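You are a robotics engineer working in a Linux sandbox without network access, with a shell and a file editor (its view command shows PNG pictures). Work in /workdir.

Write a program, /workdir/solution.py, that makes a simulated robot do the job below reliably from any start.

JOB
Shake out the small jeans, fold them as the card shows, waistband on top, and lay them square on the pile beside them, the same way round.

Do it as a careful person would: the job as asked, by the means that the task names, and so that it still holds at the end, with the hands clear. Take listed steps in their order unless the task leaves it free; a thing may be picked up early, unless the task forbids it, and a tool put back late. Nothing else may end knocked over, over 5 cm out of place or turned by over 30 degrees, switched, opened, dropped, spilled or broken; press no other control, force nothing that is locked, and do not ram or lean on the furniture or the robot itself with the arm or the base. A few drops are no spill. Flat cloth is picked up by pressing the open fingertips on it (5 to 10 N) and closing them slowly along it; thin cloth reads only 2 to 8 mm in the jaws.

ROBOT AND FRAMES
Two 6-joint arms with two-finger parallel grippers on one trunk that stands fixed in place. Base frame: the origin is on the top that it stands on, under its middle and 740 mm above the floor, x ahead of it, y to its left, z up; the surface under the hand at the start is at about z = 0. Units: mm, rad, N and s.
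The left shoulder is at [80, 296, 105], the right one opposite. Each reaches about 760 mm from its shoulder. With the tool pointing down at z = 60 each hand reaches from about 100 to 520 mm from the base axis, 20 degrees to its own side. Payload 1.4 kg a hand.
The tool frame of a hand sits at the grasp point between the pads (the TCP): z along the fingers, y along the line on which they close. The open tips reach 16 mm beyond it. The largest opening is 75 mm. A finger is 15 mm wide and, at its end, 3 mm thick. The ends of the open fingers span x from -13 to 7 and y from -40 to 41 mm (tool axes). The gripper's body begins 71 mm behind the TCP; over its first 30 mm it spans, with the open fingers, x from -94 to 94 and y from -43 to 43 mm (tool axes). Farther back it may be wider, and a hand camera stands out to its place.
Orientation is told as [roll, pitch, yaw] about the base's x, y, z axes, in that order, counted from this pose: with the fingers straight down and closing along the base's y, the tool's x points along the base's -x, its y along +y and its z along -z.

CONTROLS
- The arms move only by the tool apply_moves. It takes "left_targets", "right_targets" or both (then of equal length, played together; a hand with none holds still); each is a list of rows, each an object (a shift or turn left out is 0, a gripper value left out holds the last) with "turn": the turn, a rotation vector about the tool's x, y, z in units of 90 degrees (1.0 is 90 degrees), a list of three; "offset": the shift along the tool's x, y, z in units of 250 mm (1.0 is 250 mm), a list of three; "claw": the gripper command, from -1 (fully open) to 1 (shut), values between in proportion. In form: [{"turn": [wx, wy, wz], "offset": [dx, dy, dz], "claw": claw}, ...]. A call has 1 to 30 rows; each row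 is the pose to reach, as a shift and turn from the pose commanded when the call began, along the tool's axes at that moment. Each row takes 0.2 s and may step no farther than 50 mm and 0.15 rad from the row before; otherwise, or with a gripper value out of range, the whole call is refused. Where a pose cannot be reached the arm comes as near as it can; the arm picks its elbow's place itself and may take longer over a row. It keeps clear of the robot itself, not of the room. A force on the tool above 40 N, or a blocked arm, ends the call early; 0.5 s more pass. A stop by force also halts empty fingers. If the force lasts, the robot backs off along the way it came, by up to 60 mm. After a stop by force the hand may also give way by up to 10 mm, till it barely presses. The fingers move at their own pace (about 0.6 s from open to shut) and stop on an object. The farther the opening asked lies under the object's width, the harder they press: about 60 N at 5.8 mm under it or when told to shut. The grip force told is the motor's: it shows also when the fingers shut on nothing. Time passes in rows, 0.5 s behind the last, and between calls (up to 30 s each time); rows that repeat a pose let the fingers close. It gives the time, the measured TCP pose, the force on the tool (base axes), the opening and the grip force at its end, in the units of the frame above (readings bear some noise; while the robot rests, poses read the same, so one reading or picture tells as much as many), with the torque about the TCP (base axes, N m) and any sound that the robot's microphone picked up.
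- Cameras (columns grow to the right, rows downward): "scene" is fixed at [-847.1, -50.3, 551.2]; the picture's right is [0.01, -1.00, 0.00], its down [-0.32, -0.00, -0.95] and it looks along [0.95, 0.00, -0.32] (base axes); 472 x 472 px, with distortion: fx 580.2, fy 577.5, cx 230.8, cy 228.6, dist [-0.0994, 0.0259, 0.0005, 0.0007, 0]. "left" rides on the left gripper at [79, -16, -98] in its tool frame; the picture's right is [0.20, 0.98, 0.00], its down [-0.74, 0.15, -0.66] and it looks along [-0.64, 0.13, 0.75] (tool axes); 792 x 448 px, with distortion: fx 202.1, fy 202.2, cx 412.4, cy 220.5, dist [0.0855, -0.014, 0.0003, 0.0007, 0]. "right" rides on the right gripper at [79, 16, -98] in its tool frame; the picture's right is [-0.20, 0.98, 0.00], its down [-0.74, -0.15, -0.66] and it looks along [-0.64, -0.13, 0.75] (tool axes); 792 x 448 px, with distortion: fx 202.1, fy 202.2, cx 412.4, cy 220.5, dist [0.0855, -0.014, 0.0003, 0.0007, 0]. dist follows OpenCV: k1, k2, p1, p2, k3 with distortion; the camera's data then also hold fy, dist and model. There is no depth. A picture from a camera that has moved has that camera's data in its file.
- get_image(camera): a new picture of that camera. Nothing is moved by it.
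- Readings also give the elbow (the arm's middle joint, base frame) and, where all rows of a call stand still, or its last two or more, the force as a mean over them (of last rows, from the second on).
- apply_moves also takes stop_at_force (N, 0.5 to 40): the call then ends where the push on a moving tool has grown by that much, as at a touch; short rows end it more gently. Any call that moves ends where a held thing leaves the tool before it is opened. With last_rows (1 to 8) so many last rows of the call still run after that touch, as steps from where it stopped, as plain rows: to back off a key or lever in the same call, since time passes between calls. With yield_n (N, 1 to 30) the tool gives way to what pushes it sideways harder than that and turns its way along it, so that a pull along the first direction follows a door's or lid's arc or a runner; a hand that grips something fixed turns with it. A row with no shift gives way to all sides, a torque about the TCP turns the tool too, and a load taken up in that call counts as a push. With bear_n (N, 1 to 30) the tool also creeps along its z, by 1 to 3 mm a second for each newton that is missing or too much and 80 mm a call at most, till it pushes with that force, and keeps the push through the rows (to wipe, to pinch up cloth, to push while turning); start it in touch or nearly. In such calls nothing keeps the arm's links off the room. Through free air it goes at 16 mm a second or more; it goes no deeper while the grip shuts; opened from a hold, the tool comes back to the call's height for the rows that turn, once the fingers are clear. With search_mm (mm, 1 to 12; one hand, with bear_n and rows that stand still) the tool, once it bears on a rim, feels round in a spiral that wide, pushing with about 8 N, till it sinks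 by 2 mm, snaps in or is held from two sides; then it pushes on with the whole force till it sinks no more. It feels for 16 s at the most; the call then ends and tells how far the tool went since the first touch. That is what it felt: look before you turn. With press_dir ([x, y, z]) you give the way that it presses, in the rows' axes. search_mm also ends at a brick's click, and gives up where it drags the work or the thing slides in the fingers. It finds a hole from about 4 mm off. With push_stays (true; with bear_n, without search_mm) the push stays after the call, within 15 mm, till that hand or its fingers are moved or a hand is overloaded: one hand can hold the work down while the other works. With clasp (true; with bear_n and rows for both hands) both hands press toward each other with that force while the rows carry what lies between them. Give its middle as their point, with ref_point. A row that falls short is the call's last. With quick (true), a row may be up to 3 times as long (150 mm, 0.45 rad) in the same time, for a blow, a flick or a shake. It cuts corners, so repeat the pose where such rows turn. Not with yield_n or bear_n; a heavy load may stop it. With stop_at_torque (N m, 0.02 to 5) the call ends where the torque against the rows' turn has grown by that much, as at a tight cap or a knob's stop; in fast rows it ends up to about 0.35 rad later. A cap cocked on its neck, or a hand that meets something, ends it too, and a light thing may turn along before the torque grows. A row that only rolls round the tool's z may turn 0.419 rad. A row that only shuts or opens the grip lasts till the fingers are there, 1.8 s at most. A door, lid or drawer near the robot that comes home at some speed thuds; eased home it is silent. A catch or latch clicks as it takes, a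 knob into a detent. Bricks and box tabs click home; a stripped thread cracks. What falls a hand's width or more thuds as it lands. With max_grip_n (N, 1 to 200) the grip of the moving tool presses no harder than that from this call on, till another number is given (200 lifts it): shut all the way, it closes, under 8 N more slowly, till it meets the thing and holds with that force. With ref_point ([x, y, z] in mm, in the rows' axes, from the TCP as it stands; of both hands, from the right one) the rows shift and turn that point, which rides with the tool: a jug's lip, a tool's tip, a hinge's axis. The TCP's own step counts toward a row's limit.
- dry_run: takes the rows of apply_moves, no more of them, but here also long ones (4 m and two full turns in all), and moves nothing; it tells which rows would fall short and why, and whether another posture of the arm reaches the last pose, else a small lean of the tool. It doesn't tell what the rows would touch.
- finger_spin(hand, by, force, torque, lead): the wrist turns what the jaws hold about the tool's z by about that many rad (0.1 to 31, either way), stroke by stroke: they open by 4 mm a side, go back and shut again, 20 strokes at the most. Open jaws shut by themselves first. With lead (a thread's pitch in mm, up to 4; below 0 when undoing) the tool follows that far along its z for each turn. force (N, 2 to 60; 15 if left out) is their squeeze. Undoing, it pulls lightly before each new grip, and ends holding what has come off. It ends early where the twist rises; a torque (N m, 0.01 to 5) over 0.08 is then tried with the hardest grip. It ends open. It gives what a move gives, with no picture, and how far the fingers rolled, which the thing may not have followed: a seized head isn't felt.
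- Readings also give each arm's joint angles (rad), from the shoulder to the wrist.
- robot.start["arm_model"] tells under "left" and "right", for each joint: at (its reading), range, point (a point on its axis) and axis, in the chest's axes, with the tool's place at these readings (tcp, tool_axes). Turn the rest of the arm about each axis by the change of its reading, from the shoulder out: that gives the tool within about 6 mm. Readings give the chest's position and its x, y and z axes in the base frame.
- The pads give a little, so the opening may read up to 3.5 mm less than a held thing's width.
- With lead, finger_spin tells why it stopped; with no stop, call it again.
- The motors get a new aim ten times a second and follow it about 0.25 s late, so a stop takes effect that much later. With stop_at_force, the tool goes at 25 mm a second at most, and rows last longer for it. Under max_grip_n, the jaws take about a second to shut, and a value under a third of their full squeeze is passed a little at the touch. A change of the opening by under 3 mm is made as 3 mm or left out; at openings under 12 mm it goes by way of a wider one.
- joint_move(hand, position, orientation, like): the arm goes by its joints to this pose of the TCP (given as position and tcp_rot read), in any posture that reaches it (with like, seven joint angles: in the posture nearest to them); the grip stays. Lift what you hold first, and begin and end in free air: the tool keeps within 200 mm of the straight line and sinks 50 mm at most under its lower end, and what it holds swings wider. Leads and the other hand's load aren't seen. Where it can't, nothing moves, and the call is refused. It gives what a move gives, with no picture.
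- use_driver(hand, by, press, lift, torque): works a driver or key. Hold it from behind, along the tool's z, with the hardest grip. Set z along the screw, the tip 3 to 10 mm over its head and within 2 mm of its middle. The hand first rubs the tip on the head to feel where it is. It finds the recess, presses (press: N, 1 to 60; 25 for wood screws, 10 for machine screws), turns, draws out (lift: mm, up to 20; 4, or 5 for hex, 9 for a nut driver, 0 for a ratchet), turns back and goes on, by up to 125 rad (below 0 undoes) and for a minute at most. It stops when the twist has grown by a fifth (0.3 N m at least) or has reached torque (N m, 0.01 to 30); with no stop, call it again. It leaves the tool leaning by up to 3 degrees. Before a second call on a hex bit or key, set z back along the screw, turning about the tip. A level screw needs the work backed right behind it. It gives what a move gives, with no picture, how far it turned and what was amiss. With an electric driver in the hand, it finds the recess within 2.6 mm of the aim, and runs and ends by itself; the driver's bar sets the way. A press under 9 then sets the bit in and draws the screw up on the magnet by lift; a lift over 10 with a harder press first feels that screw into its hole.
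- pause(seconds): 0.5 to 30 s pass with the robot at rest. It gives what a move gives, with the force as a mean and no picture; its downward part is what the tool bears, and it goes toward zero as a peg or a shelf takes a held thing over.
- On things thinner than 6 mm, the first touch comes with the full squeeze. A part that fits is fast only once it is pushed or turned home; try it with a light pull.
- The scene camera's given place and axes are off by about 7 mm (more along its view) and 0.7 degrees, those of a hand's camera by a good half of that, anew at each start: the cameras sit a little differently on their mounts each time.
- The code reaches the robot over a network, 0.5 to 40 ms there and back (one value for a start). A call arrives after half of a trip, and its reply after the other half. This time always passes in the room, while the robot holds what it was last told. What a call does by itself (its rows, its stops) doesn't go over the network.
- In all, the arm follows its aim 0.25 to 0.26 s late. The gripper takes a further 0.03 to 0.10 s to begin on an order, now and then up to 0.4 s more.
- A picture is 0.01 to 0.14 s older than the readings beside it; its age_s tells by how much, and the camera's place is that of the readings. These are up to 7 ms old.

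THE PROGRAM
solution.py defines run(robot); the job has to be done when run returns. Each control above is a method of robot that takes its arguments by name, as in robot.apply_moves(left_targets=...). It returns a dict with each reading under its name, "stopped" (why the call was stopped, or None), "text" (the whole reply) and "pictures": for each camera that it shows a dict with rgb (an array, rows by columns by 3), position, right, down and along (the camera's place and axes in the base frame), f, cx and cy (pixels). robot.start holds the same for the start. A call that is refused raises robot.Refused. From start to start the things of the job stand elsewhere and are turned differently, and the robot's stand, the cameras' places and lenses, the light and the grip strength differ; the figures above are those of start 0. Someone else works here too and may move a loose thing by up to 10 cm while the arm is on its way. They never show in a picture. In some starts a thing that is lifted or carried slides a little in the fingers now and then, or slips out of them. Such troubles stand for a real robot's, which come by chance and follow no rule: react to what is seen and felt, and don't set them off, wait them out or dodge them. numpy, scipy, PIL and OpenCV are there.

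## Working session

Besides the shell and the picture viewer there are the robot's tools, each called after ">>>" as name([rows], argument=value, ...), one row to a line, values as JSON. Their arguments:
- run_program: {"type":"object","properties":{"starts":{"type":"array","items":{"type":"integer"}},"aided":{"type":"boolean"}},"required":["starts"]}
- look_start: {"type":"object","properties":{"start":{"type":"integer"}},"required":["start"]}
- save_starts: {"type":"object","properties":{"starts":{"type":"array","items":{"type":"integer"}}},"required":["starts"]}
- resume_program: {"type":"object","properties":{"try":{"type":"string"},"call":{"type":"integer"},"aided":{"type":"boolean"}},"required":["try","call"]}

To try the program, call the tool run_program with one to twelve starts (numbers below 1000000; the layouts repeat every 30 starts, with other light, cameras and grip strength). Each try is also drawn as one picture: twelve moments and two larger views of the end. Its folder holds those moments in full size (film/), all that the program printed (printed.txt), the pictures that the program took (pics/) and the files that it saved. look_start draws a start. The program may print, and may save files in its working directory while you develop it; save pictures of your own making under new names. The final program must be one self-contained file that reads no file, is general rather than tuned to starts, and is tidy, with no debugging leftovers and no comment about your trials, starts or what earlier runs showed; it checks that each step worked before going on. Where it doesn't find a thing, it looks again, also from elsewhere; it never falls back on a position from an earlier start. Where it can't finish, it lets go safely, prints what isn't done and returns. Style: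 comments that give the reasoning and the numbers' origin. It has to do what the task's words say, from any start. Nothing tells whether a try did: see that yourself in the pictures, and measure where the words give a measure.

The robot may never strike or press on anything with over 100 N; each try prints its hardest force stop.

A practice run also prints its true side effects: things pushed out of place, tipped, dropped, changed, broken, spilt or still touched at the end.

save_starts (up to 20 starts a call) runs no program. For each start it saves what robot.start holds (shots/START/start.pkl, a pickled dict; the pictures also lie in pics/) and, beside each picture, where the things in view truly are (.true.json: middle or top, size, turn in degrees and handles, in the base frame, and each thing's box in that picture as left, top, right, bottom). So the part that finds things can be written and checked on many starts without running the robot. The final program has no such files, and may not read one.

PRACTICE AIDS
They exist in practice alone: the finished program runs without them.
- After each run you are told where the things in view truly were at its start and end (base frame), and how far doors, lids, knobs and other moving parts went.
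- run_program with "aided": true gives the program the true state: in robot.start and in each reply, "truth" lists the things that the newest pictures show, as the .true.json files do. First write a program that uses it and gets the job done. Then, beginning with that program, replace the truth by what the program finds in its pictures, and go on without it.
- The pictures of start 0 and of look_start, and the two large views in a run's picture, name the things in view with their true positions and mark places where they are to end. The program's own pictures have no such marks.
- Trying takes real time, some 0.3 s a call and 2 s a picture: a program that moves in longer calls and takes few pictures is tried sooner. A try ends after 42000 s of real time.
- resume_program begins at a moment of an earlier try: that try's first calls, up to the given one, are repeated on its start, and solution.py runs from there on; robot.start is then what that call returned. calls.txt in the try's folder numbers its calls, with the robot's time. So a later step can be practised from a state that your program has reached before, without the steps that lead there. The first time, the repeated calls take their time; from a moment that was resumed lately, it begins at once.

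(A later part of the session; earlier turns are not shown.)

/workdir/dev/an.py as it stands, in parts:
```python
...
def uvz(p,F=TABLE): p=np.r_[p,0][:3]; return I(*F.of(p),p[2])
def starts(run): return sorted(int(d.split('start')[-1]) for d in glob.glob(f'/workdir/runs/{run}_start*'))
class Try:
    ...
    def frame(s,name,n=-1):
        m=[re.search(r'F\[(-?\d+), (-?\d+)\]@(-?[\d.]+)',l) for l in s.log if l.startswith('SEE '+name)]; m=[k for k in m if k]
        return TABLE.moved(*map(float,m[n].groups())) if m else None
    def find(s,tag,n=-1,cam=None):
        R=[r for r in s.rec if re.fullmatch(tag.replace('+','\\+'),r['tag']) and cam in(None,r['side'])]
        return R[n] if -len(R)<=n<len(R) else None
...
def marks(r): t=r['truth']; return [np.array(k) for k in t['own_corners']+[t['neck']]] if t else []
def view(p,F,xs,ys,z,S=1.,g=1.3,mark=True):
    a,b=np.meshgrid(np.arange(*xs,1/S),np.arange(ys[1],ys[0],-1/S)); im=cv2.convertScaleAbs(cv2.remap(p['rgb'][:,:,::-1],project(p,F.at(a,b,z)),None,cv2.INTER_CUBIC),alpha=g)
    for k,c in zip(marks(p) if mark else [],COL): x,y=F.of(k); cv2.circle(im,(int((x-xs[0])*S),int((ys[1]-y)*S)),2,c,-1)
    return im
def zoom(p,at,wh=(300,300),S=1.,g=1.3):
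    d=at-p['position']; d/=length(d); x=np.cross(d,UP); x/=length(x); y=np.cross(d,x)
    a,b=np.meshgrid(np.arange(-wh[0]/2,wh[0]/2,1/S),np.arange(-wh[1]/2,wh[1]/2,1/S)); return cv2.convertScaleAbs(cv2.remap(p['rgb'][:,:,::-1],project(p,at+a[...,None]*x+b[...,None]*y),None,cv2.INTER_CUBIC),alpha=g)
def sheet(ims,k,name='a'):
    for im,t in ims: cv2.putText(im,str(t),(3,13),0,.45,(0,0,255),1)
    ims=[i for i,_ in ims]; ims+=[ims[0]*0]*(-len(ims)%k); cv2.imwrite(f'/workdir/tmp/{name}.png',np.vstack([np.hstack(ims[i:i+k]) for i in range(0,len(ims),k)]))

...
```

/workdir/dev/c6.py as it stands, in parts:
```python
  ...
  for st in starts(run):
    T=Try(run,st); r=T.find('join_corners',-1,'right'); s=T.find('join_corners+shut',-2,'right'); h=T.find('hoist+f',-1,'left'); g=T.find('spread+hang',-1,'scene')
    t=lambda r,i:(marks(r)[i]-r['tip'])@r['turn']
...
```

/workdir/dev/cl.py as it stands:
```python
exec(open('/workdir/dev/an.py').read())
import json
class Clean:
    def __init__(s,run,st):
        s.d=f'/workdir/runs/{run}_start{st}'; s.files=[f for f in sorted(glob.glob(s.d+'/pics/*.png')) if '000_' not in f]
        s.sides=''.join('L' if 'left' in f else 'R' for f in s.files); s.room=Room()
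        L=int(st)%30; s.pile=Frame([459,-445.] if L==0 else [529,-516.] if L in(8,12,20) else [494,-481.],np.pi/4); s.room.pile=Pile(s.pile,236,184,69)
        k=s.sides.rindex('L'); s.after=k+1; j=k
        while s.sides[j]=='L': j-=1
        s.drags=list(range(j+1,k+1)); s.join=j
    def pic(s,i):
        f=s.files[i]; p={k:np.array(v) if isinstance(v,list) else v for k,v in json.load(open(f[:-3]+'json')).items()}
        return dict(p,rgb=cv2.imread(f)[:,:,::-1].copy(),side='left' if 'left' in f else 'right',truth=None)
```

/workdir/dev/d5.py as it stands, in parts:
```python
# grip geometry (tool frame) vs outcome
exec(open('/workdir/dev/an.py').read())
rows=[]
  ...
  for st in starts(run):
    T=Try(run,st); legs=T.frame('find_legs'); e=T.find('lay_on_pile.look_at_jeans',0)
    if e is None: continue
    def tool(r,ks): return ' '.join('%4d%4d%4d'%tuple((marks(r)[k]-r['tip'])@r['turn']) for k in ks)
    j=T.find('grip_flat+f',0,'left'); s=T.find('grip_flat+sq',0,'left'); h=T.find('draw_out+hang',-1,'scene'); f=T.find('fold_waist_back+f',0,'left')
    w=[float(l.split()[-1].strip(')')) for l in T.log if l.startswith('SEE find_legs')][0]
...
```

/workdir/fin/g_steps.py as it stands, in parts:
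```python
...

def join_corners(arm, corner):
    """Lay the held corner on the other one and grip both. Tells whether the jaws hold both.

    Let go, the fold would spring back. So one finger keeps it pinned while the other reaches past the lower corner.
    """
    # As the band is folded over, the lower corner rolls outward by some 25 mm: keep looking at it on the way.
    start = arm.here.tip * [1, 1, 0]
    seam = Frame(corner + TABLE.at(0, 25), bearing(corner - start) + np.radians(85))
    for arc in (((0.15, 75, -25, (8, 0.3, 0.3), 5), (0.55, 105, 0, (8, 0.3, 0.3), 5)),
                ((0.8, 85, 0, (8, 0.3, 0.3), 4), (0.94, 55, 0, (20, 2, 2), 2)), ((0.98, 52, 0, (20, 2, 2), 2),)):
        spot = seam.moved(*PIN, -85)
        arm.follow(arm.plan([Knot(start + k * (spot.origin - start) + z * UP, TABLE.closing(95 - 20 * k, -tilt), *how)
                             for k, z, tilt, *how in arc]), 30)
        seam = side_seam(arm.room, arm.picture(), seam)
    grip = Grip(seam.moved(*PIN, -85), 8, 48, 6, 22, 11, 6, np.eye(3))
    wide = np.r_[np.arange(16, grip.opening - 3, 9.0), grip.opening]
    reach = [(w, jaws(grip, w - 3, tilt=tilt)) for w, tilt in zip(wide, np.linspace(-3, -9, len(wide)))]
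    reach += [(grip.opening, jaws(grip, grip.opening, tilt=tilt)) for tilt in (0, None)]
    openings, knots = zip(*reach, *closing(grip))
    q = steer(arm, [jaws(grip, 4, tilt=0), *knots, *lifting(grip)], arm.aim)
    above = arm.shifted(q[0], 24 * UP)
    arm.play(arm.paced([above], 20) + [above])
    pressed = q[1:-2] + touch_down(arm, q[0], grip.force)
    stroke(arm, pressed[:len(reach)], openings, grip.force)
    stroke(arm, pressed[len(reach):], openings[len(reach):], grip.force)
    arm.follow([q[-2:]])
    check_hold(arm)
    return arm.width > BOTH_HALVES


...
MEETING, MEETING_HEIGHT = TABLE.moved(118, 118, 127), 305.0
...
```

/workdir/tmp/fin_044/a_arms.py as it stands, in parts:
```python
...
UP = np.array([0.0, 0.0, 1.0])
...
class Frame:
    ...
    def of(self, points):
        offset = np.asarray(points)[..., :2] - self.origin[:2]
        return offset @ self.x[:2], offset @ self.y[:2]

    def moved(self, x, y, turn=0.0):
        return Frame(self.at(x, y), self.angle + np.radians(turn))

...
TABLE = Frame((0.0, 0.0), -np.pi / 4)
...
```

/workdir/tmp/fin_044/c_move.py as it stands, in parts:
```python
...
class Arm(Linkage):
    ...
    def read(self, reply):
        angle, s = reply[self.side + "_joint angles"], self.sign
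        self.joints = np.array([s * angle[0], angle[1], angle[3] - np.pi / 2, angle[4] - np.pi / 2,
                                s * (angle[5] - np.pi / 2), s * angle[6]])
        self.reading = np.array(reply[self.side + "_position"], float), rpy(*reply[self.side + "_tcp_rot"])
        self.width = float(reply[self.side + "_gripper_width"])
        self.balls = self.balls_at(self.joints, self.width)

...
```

View /workdir/tmp/a.png

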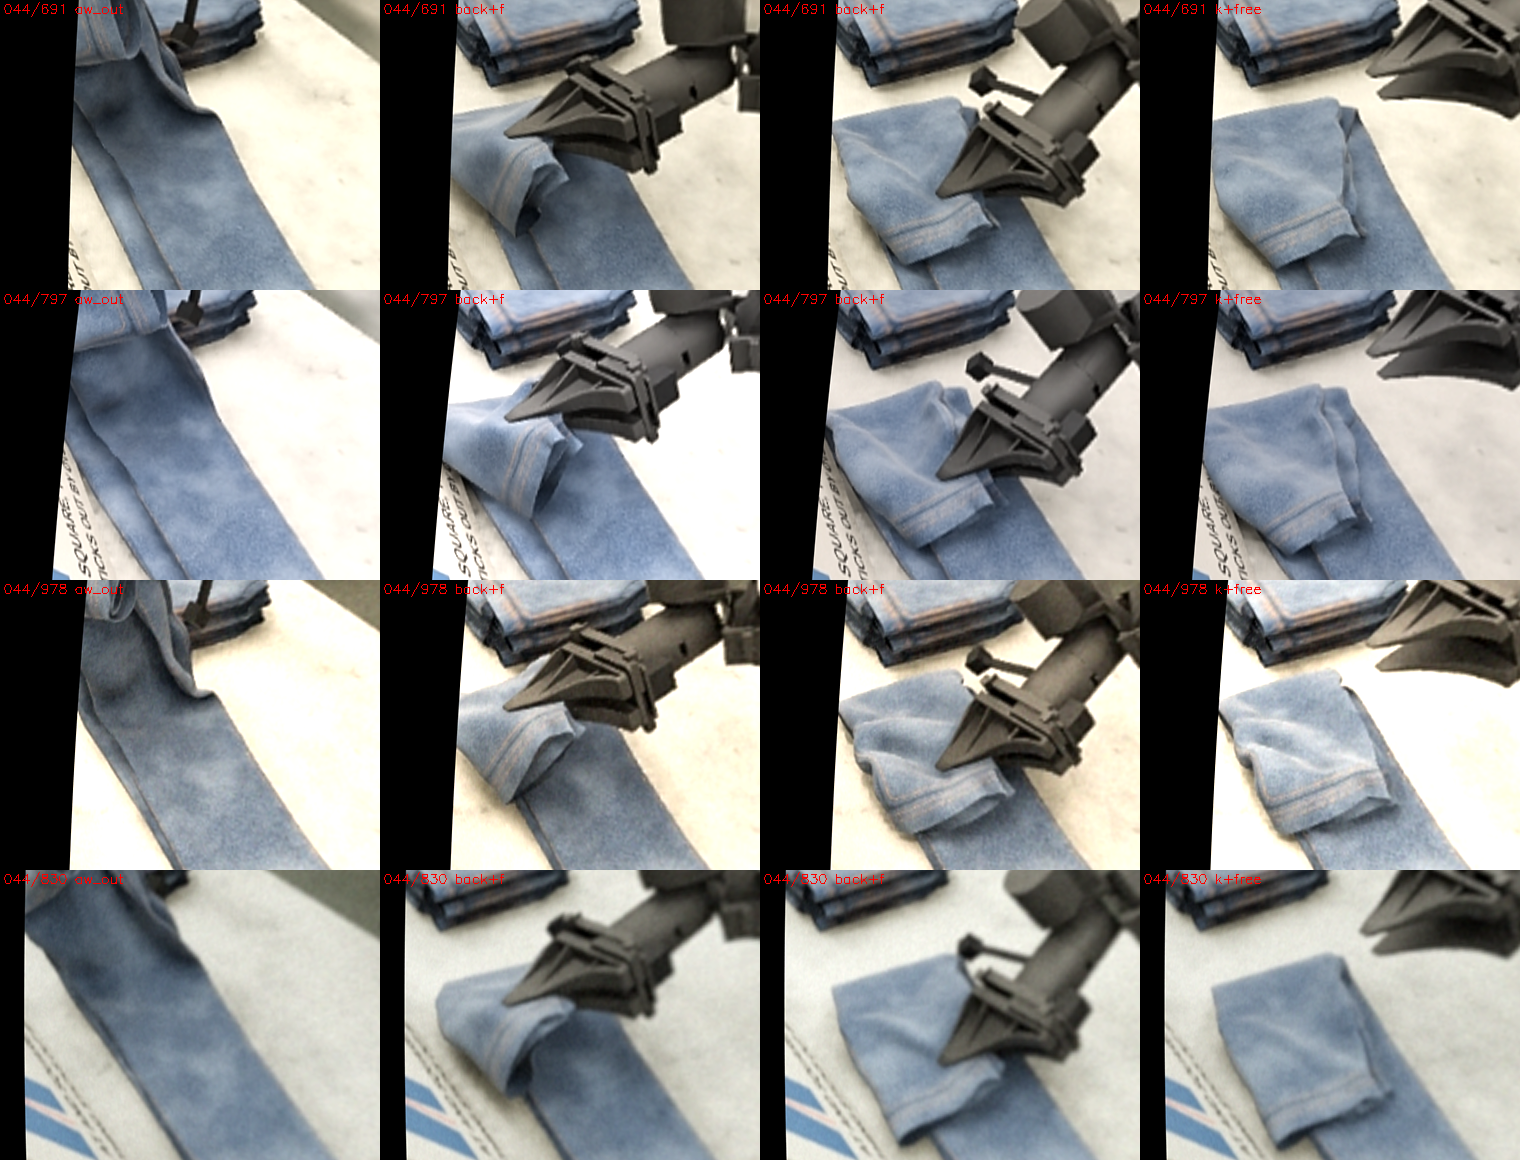

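View /workdir/runs/045_start1361/film.png

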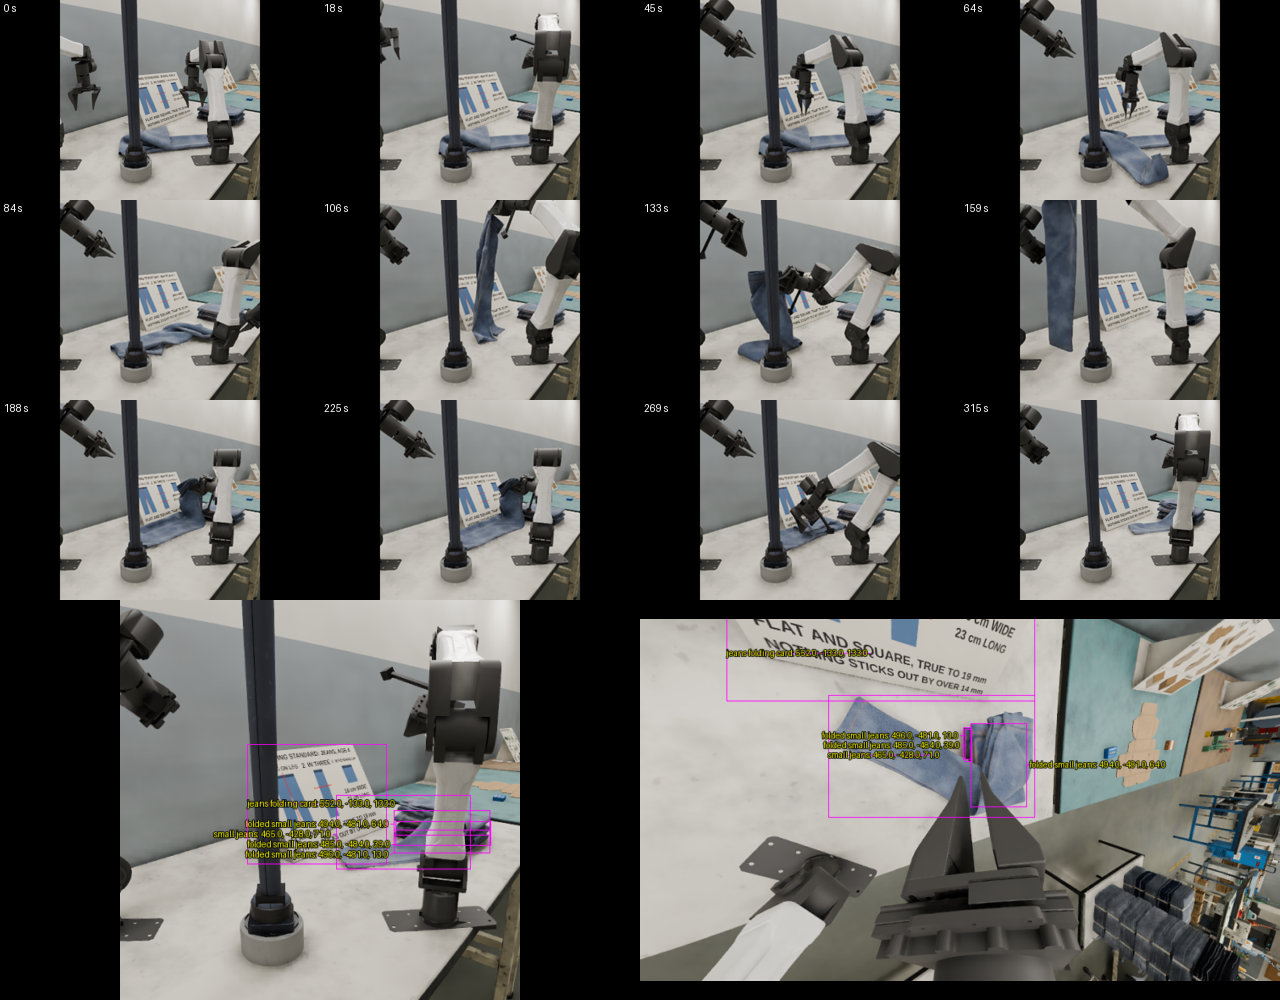

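```bash
cd /workdir; cat > dev/e2.py <<'E'
# clean run: join pictures and all drags
exec(open('/workdir/dev/cl.py').read())
ims=[]
for a in sys.argv[1:]:
    T=Clean(*a.split('/')); row=[]
    R=lambda i:cv2.resize(cv2.convertScaleAbs(cv2.imread(T.files[i])[::-1,::-1][140:400,240:500],alpha=1.3),(224,224))
    row.append((view(T.pic(T.join-3),TABLE,(250,620),(-200,170),9,.605),a)); row.append((R(T.join),'over'))
    for n in (0,1,-1): row.append((view(T.pic(T.drags[min(n,len(T.drags)-1)]),TABLE,(50,500),(-60,390),6,.497),'drag %d'%n))
    row.append((view(T.pic(T.after+1),TABLE,(230,560),(-20,310),20,.678),'fold')); row.append((cv2.resize(cv2.imread(T.files[T.after+2])[::-1,::-1][:,150:598],(224,224)),'pinch'))
    ims+=[(cv2.resize(i,(224,224)),t) for i,t in row]
sheet(ims,7,'b')
E
python3 dev/e2.py 045/1361 045/1020 045/1330 045/1299 045/1051 045/1113
```

```text
(no output)
```

View /workdir/tmp/b.png

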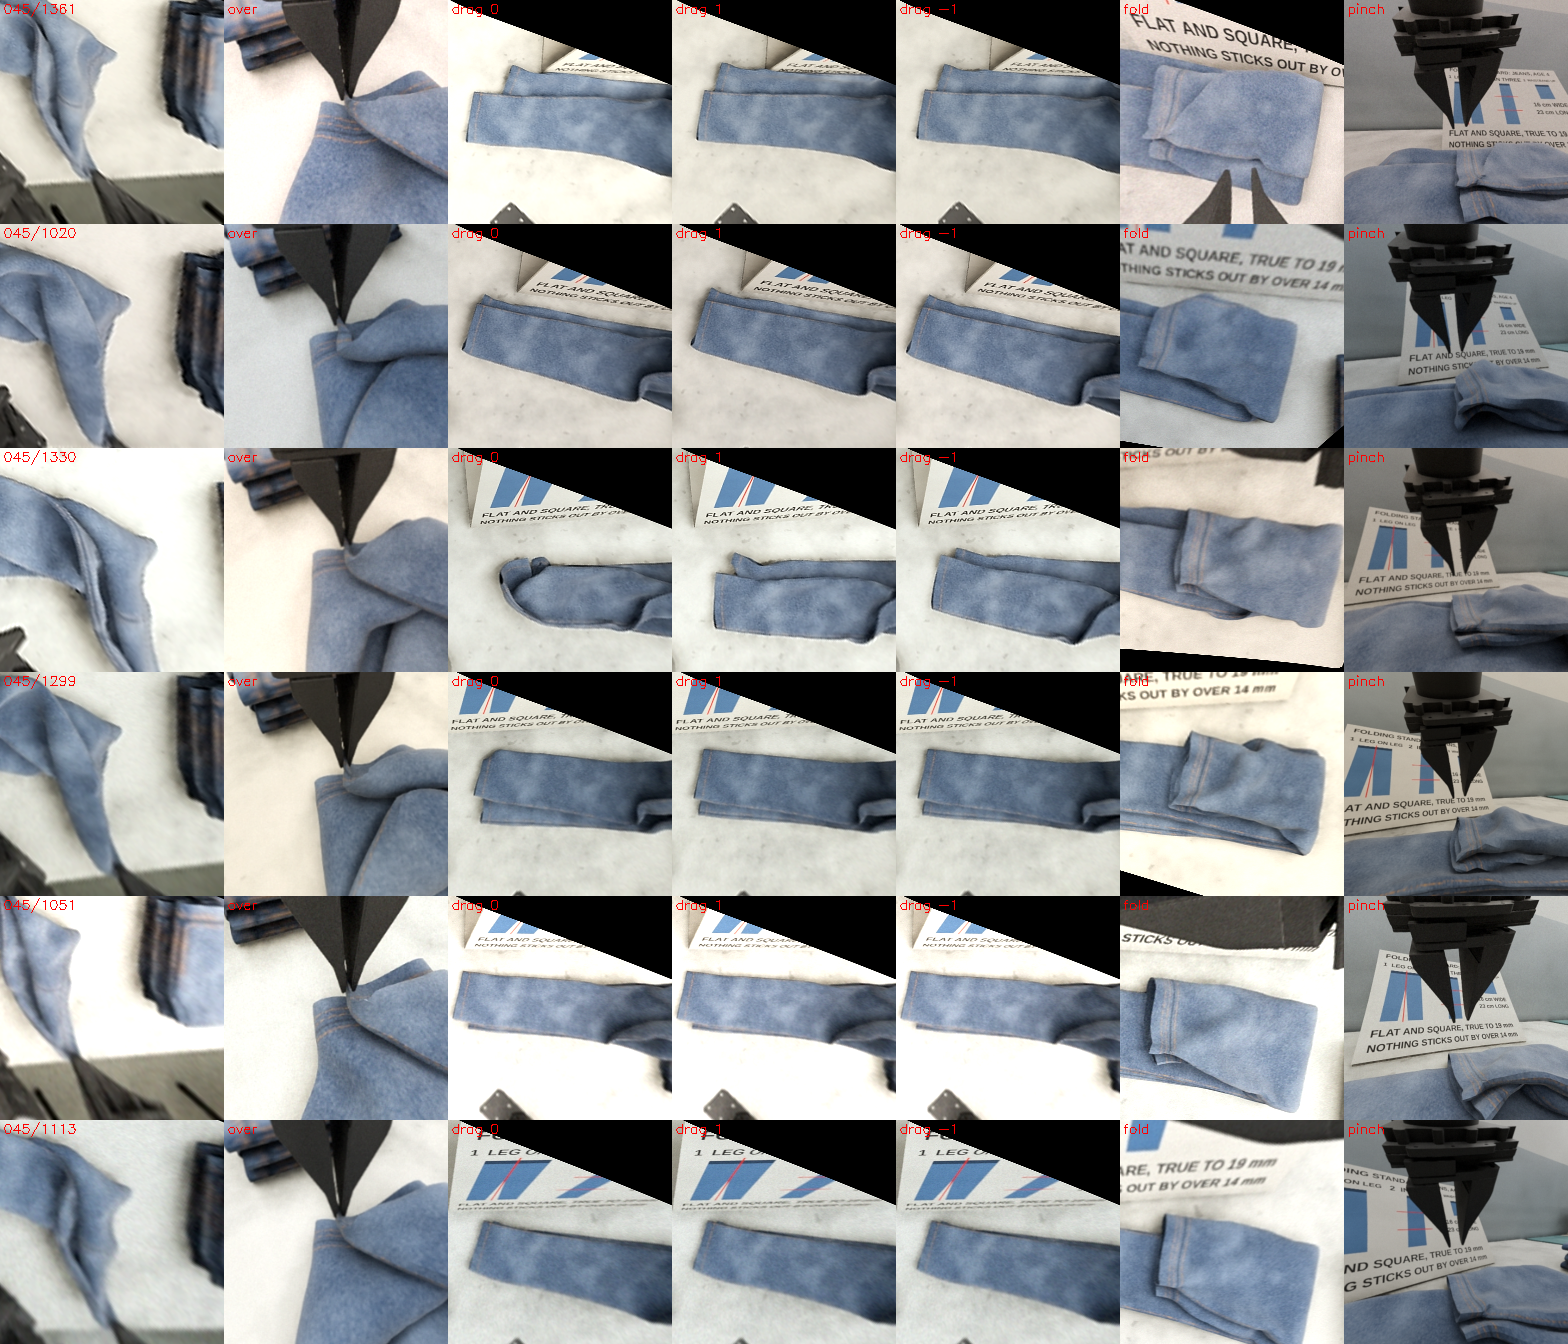

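```bash
cd /workdir; cat > dev/d6.py <<'E'
# spread + over pictures sorted by the neck's curl in the hang
exec(open('/workdir/dev/an.py').read())
rows=[]; W=150
for run in sys.argv[1:]:
  for st in starts(run):
    T=Try(run,st); e=T.find('lay_on_pile.look_at_jeans',0)
    if e is None: continue
    h=T.find('draw_out+hang',-1,'scene'); z=((marks(h)[4]-h['tip'])@h['turn'])[2]
    r=T.find('spread',-1,'left'); legs=T.frame('find_legs')
    a=view(T.pic(r),TABLE.moved(TABLE.of(r['tip'])[0],0),(-190,90),(-170,110),12,W/280)
    b=cv2.resize(cv2.convertScaleAbs(cv2.imread(T.find('join_corners',-1,'right')['file'])[::-1,::-1][188:448,300:560],alpha=1.5),(W,W))
    c=view(T.pic(e),legs,(160,440),(-60,220),20,W/280)
    rows.append((z,np.hstack([cv2.resize(k,(W,W)) for k in (a,b,c)]),f'{run[1:]}/{st} {z:.0f}'))
rows.sort(key=lambda r:r[0]); sheet([r[1:] for r in rows[:32]],4); sheet([r[1:] for r in rows[32:]],4,'b')
E
python3 dev/d6.py 040 041 042 043 044
```

```text
(no output)
```

View /workdir/tmp/a.png

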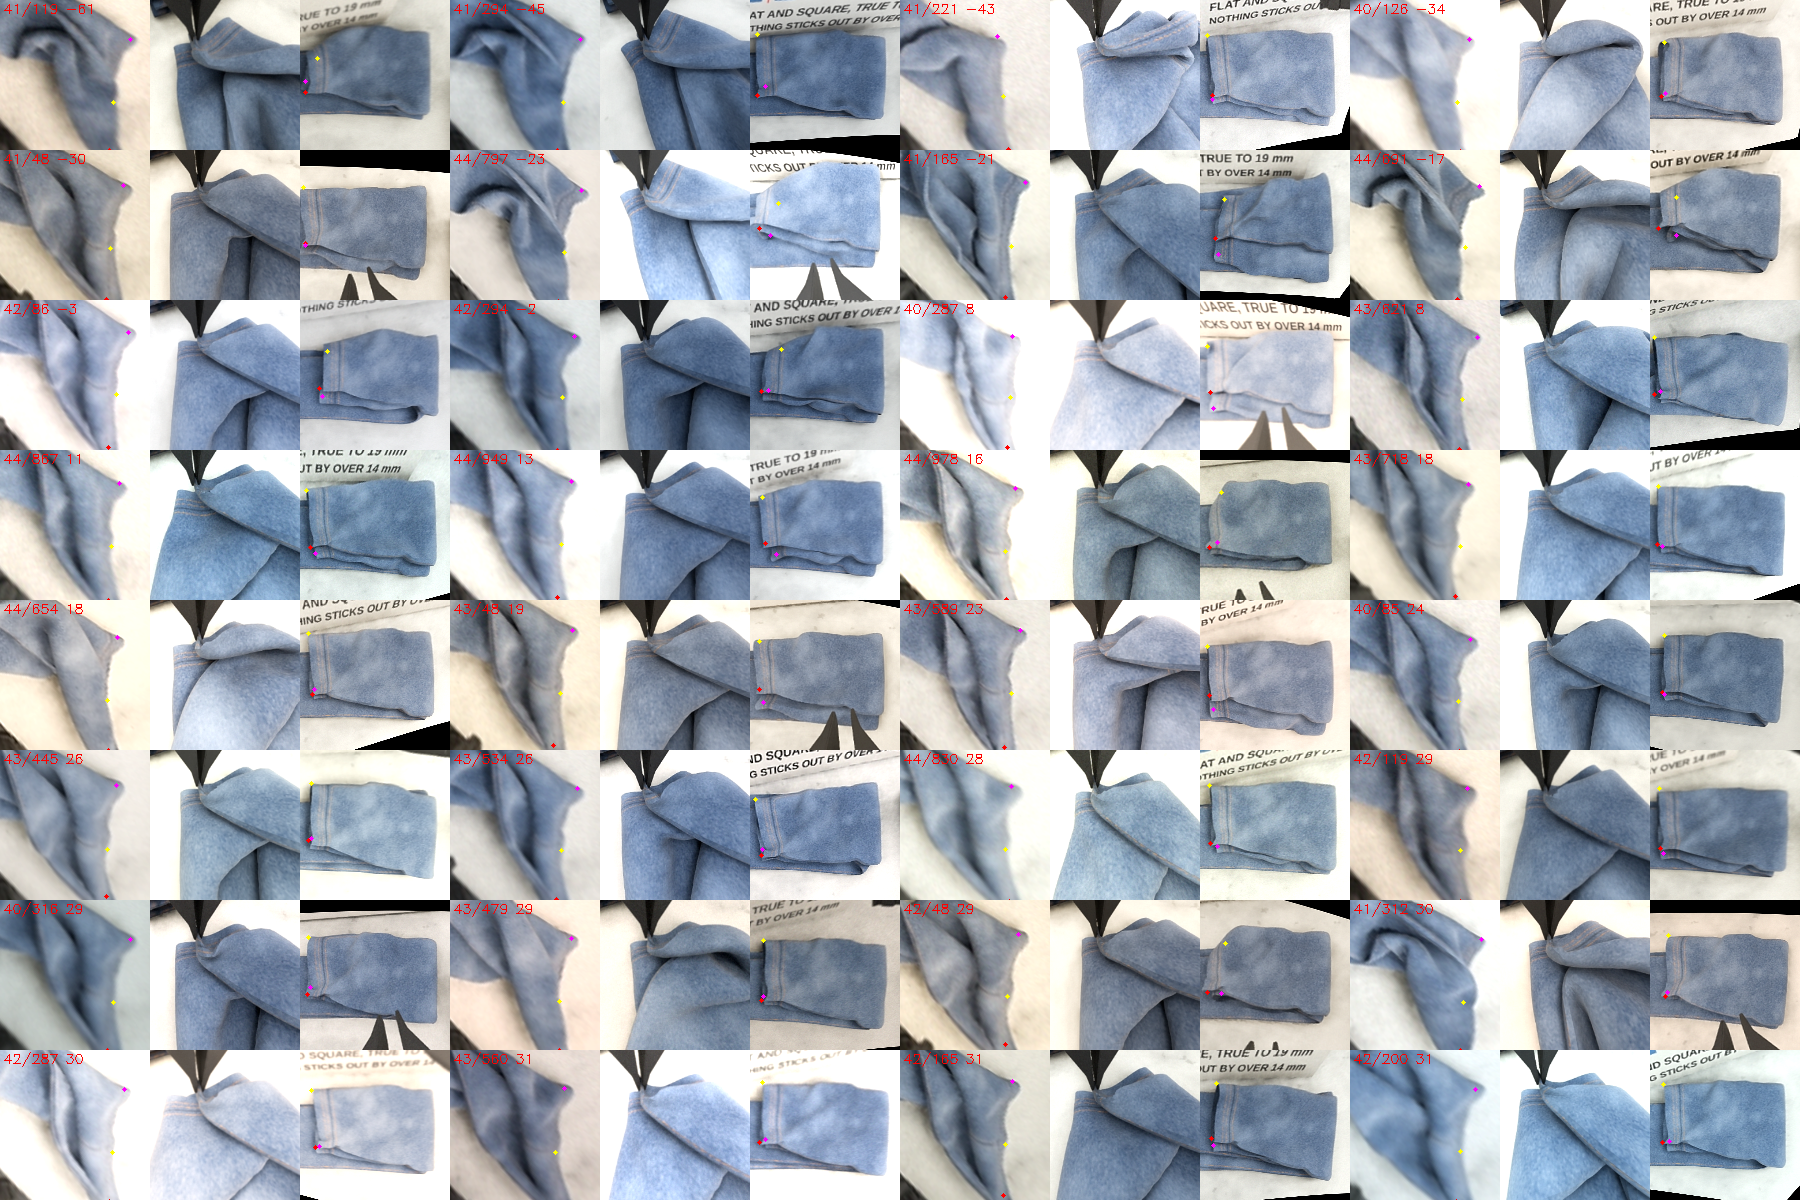

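View /workdir/tmp/b.png

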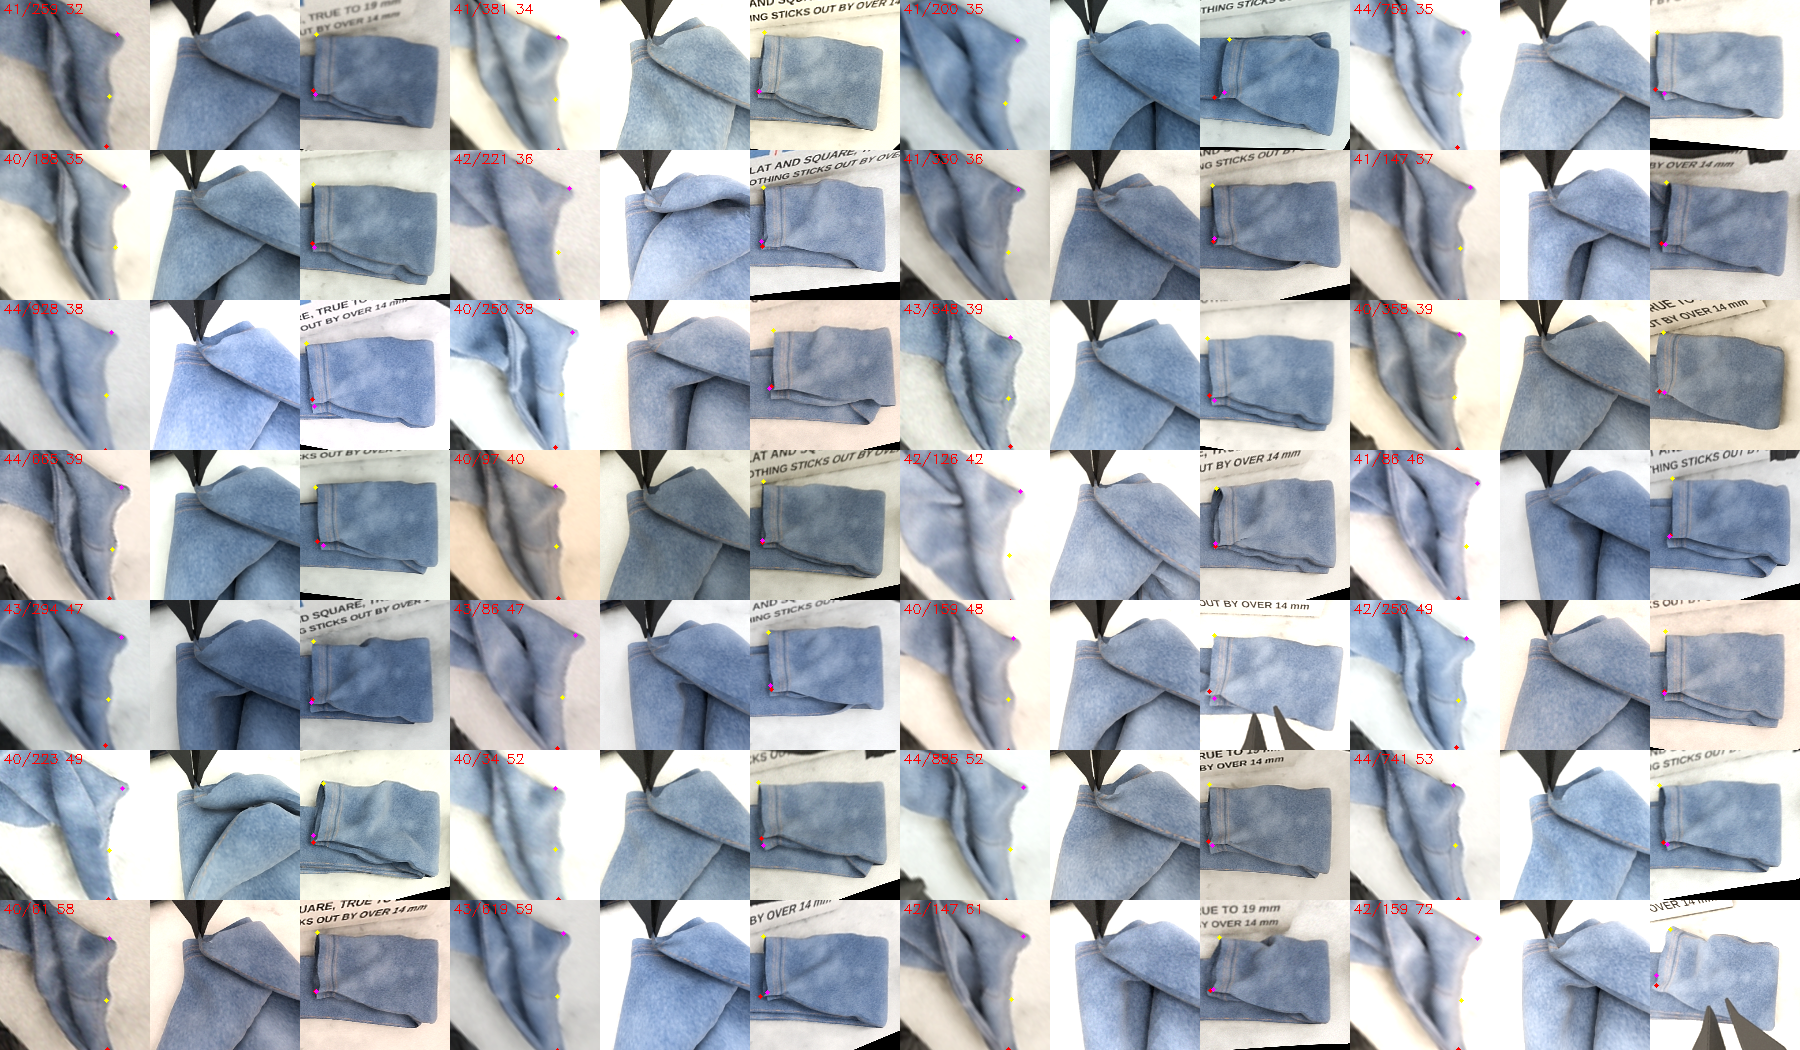

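```bash
cd /workdir; cat > dev/d7.py <<'E'
exec(open('/workdir/dev/an.py').read())
FR='41/119 41/294 41/221 40/126 44/797 44/691 44/654 43/479 41/312 42/221 40/223'.split()
TW='43/621 41/147 41/200 42/159 40/159 41/48 42/200'.split()
rows=[]
for run in sys.argv[1:]:
  for st in starts(run):
    T=Try(run,st); k=f'{run[1:]}/{st}'
    def tool(r,ks): return ' '.join('%4d%4d%4d'%tuple((marks(r)[k]-r['tip'])@r['turn']) for k in ks)
    def rel(r,ks,F=TABLE): return ' '.join('%4d%4d%5d'%tuple(np.array(uvz(marks(r)[k],F))-uvz(r['tip'],F)) for k in ks)
    a=T.find('spread+hang',-1,'scene'); hj=T.find('hoist+f',-1,'left'); m=T.find('grip_flat+f',0,'left'); s=T.find('grip_flat+sq',0,'left'); h=T.find('draw_out+hang',-1,'scene')
    rows.append(f"{'R' if k in FR else 'T' if k in TW else 'n'} {k:<6} aloft {rel(a,[1,3,4])} |hoist {rel(hj,[0,1],TABLE.moved(0,0,140))} |meet n {rel(m,[4],MEETING)} |L n {uvz(marks(s)[4],MEETING)[2]-305:3d} |{tool(h,[4])}")
print('\n'.join(sorted(rows)[:44]))
E
python3 dev/d7.py 040 041 042 043 044; cat > dev/d8.py <<'E'
exec(open('/workdir/dev/an.py').read())
ims=[]; H=330
for a in sys.argv[1:]:
    T=Try(*a.split('/'))
    r=T.find('spread+hang',-1,'scene'); x=zoom(T.pic(r),r['tip']-320*UP,(260,680),H/680)
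    r=T.find('spread+hang',-1,'left'); y=zoom(T.pic(r),r['tip']-320*UP,(260,680),H/680)
    r=T.find('hoist+f',-1,'left'); z=zoom(T.pic(r),r['tip']-320*UP,(260,680),H/680)
    r=T.find('grip_flat+f',0,'left'); w=zoom(T.pic(r),r['tip']-130*UP,(260,400),H/400)
    ims.append((np.hstack([k[:H] for k in (x,y,z,w)]),a))
sheet(ims,3)
E
python3 dev/d8.py 044/691 044/797 044/654 041/119 041/294 040/223 044/665 044/830 044/741 043/621 041/147 040/159
```

```text
R 40/126 aloft  -21  73 -579   30 -51 -182   18 -28  -88 |hoist   38  81 -629   21   5 -619 |meet n   64 -52  -38 |L n   5 |  13 -14 -33
R 40/223 aloft    4  66 -594   25 -65 -186   14 -41  -91 |hoist   13   8 -627  -11 120 -609 |meet n   54 -58  -52 |L n  -2 | -11  37  49
R 41/119 aloft  -69  67 -596   44  -9 -180   23   2  -83 |hoist   29 102 -625   22  68 -624 |meet n   80 -27  -23 |L n  44 |   7 -37 -60
R 41/221 aloft  -87 -15 -613   36  19 -200   17  17  -99 |hoist   27  97 -628   11  87 -632 |meet n   86   4  -45 |L n  32 |   8 -35 -42
R 41/294 aloft  -72  91 -599   37 -19 -182   18   0  -86 |hoist   54  82 -635   14  77 -626 |meet n   86   7  -33 |L n  31 |  23 -19 -44
R 41/312 aloft  -33  82 -594   29 -36 -182   21 -16  -87 |hoist  -37 112 -622   13  41 -634 |meet n   79  -9  -63 |L n   5 | -28  71  29
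R 42/221 aloft    6  74 -599   11 -64 -188    6 -41  -94 |hoist   13  28 -629   36 125 -612 |meet n   76 -27  -55 |L n  20 | -20  68  35
R 43/479 aloft   13  67 -597   19 -71 -183   10 -43  -89 |hoist    5  29 -627    2 120 -612 |meet n   79  -6  -67 |L n   7 | -26  70  29
R 44/654 aloft  -24  93 -586   31 -42 -190   15 -22  -95 |hoist   42 -15 -632   34 116 -614 |meet n   80 -28  -56 |L n  16 | -25  90  18
R 44/691 aloft  -87  51 -606   48  13 -196   31  14 -100 |hoist   -9  90 -613   17  60 -626 |meet n   89   8  -45 |L n  28 |  -1  90 -16
R 44/797 aloft  -50  70 -599   34 -18 -179   18  -5  -83 |hoist   15  90 -616   48  67 -617 |meet n   89   5  -30 |L n  43 |  -3  93 -22
T 40/159 aloft  -74  92 -600   59 -12 -190   30  -1  -94 |hoist   49   2 -636    4  92 -633 |meet n   67 -40  -55 |L n   3 | -24  64  47
T 41/147 aloft  -26  81 -605    7 -45 -193    2 -28  -98 |hoist   46  -8 -634   32  97 -628 |meet n   64 -36  -64 |L n  -2 | -30  82  36
T 41/200 aloft  -97  72 -600   48 -27 -189   27  -9  -93 |hoist   47  -9 -635   17  99 -626 |meet n   67 -12  -82 |L n -11 | -12  68  34
T 41/48  aloft  -24  92 -605   31 -51 -191   18 -28  -97 |hoist   28 103 -622   39  40 -629 |meet n   61 -53  -47 |L n   8 |   2 -41 -29
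T 42/159 aloft   -2  76 -604   20 -42 -193   14 -24  -97 |hoist   39  12 -627   26 117 -618 |meet n   56 -57  -59 |L n   1 | -17  28  71
T 42/200 aloft -116  20 -602   49  23 -188   22  21  -91 |hoist   46  47 -631  -19  74 -626 |meet n   67 -47  -54 |L n  13 | -18  84  31
T 43/621 aloft  -75  76 -588   18 -31 -184   13 -11  -87 |hoist   47   5 -628   -5  90 -614 |meet n   74 -16  -44 |L n  27 | -29  86   7
n 40/188 aloft  -69  66 -602   40  -8 -195   26   2  -97 |hoist    5 114 -624   47  65 -628 |meet n   66 -31  -53 |L n  12 | -34  78  35
n 40/250 aloft  -76  57 -616   10 -36 -200   13 -19 -106 |hoist  -26  94 -629   13  -4 -633 |meet n   73 -18  -80 |L n  -9 | -14  70  38
n 40/287 aloft  -68  35 -601   37 -23 -195   32  -9  -99 |hoist   -9  89 -614   21  50 -614 |meet n   64 -36  -36 |L n  15 | -32  71   7
n 40/316 aloft  -30  75 -601   39 -30 -177   21  -9  -81 |hoist   45  91 -619   22  71 -625 |meet n   70 -31  -48 |L n  19 | -29  71  28
n 40/34  aloft  -84  63 -595   38 -14 -191   21   0  -96 |hoist   33  43 -625  -21  76 -623 |meet n   70 -40  -53 |L n  11 | -42  68  51
n 40/358 aloft  -95  62 -595   30  -9 -194   14   4  -97 |hoist   45  27 -640   26 118 -619 |meet n   61 -41  -67 |L n   1 | -24  84  39
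n 40/61  aloft  -88  63 -601   53   8 -187   27  11  -91 |hoist   38  37 -627    0  88 -624 |meet n   64 -46  -63 |L n  -4 | -25  47  58
n 40/85  aloft   27  67 -597   23 -67 -181   12 -38  -89 |hoist   41  55 -627  -21  83 -621 |meet n   80 -33  -53 |L n  15 | -31  82  24
n 40/97  aloft  -75  59 -599   47  -3 -189   26   5  -92 |hoist   31  30 -629  -13  85 -625 |meet n   73 -28  -68 |L n   3 | -22  72  40
n 41/165 aloft  -58  74 -599   35 -31 -204   21  -5  -94 |hoist   25  29 -622  -33  29 -620 |meet n   58 -56  -36 |L n  -1 |  -2 -29 -20
n 41/259 aloft  -72  57 -609   21 -18 -199   17  -2 -103 |hoist   33  95 -633   17  69 -634 |meet n   66 -48  -59 |L n   9 | -27  82  31
n 41/330 aloft -111  31 -601   48   9 -181   21  15  -84 |hoist   21  41 -635  -13  19 -634 |meet n   74 -23  -60 |L n   6 | -33  66  35
n 41/381 aloft -129  35 -588   27  -8 -194   13   2  -96 |hoist   30  97 -626   10  65 -623 |meet n   60 -49  -60 |L n   5 | -23  76  33
n 41/86  aloft  -57  53 -615   38 -45 -199   26 -26 -102 |hoist    2 107 -619    8  37 -635 |meet n   69 -29  -61 |L n   2 | -22  63  45
n 42/119 aloft  -80  61 -595   49   2 -184   23   7  -87 |hoist   17 102 -623   24  64 -626 |meet n   70 -31  -46 |L n  18 | -38  74  28
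n 42/126 aloft  -81  52 -585   41  -6 -189   24   2  -93 |hoist   44  63 -630   15  50 -618 |meet n   57 -54  -38 |L n  -2 | -23  69  41
n 42/147 aloft   -5  72 -606   -6 -47 -194   -3 -30 -100 |hoist   69  73 -630   37  61 -633 |meet n   33 -67  -39 |L n  -9 | -33  50  61
n 42/165 aloft  -98  59 -610   32   1 -203   18   7 -106 |hoist   24  97 -634    1  48 -636 |meet n   54 -56  -57 |L n   1 | -28  75  31
n 42/250 aloft  -64  79 -595   12 -29 -191   12  -9  -96 |hoist   41  95 -631    3  77 -621 |meet n   64 -44  -60 |L n   3 | -22  65  49
n 42/287 aloft  -56  60 -594   43 -22 -176   23  -7  -80 |hoist   29  63 -626    7  42 -629 |meet n   70 -29  -40 |L n  23 | -43  51  30
n 42/294 aloft  -30  91 -599   53 -23 -184   25  -2  -90 |hoist   36  12 -634   -9 107 -618 |meet n   78  27  -63 |L n  12 | -28  94  -2
n 42/48  aloft  -98  56 -609   47  -4 -197   25   7 -100 |hoist   29  44 -634  -24  55 -632 |meet n   56 -56  -63 |L n   1 | -16  82  29
n 42/86  aloft  -68  53 -617   47 -38 -198   29 -18 -102 |hoist  -29  65 -635  -42  19 -637 |meet n   67 -26  -61 |L n   9 | -17  87  -2
n 43/294 aloft  -59  90 -601   42 -26 -187   22  -3  -92 |hoist   60 109 -622   49  77 -627 |meet n   62 -52  -64 |L n  -2 | -23  68  47
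n 43/445 aloft  -75  76 -605   52 -27 -191   29  -9  -96 |hoist   30  11 -635   12 101 -627 |meet n   72 -25  -77 |L n  -1 | -11  74  25
n 43/48  aloft  -55  57 -622   33 -29 -202   24 -11 -107 |hoist   28  95 -629   12  43 -635 |meet n   69 -43  -57 |L n   6 |  -7  94  18
```

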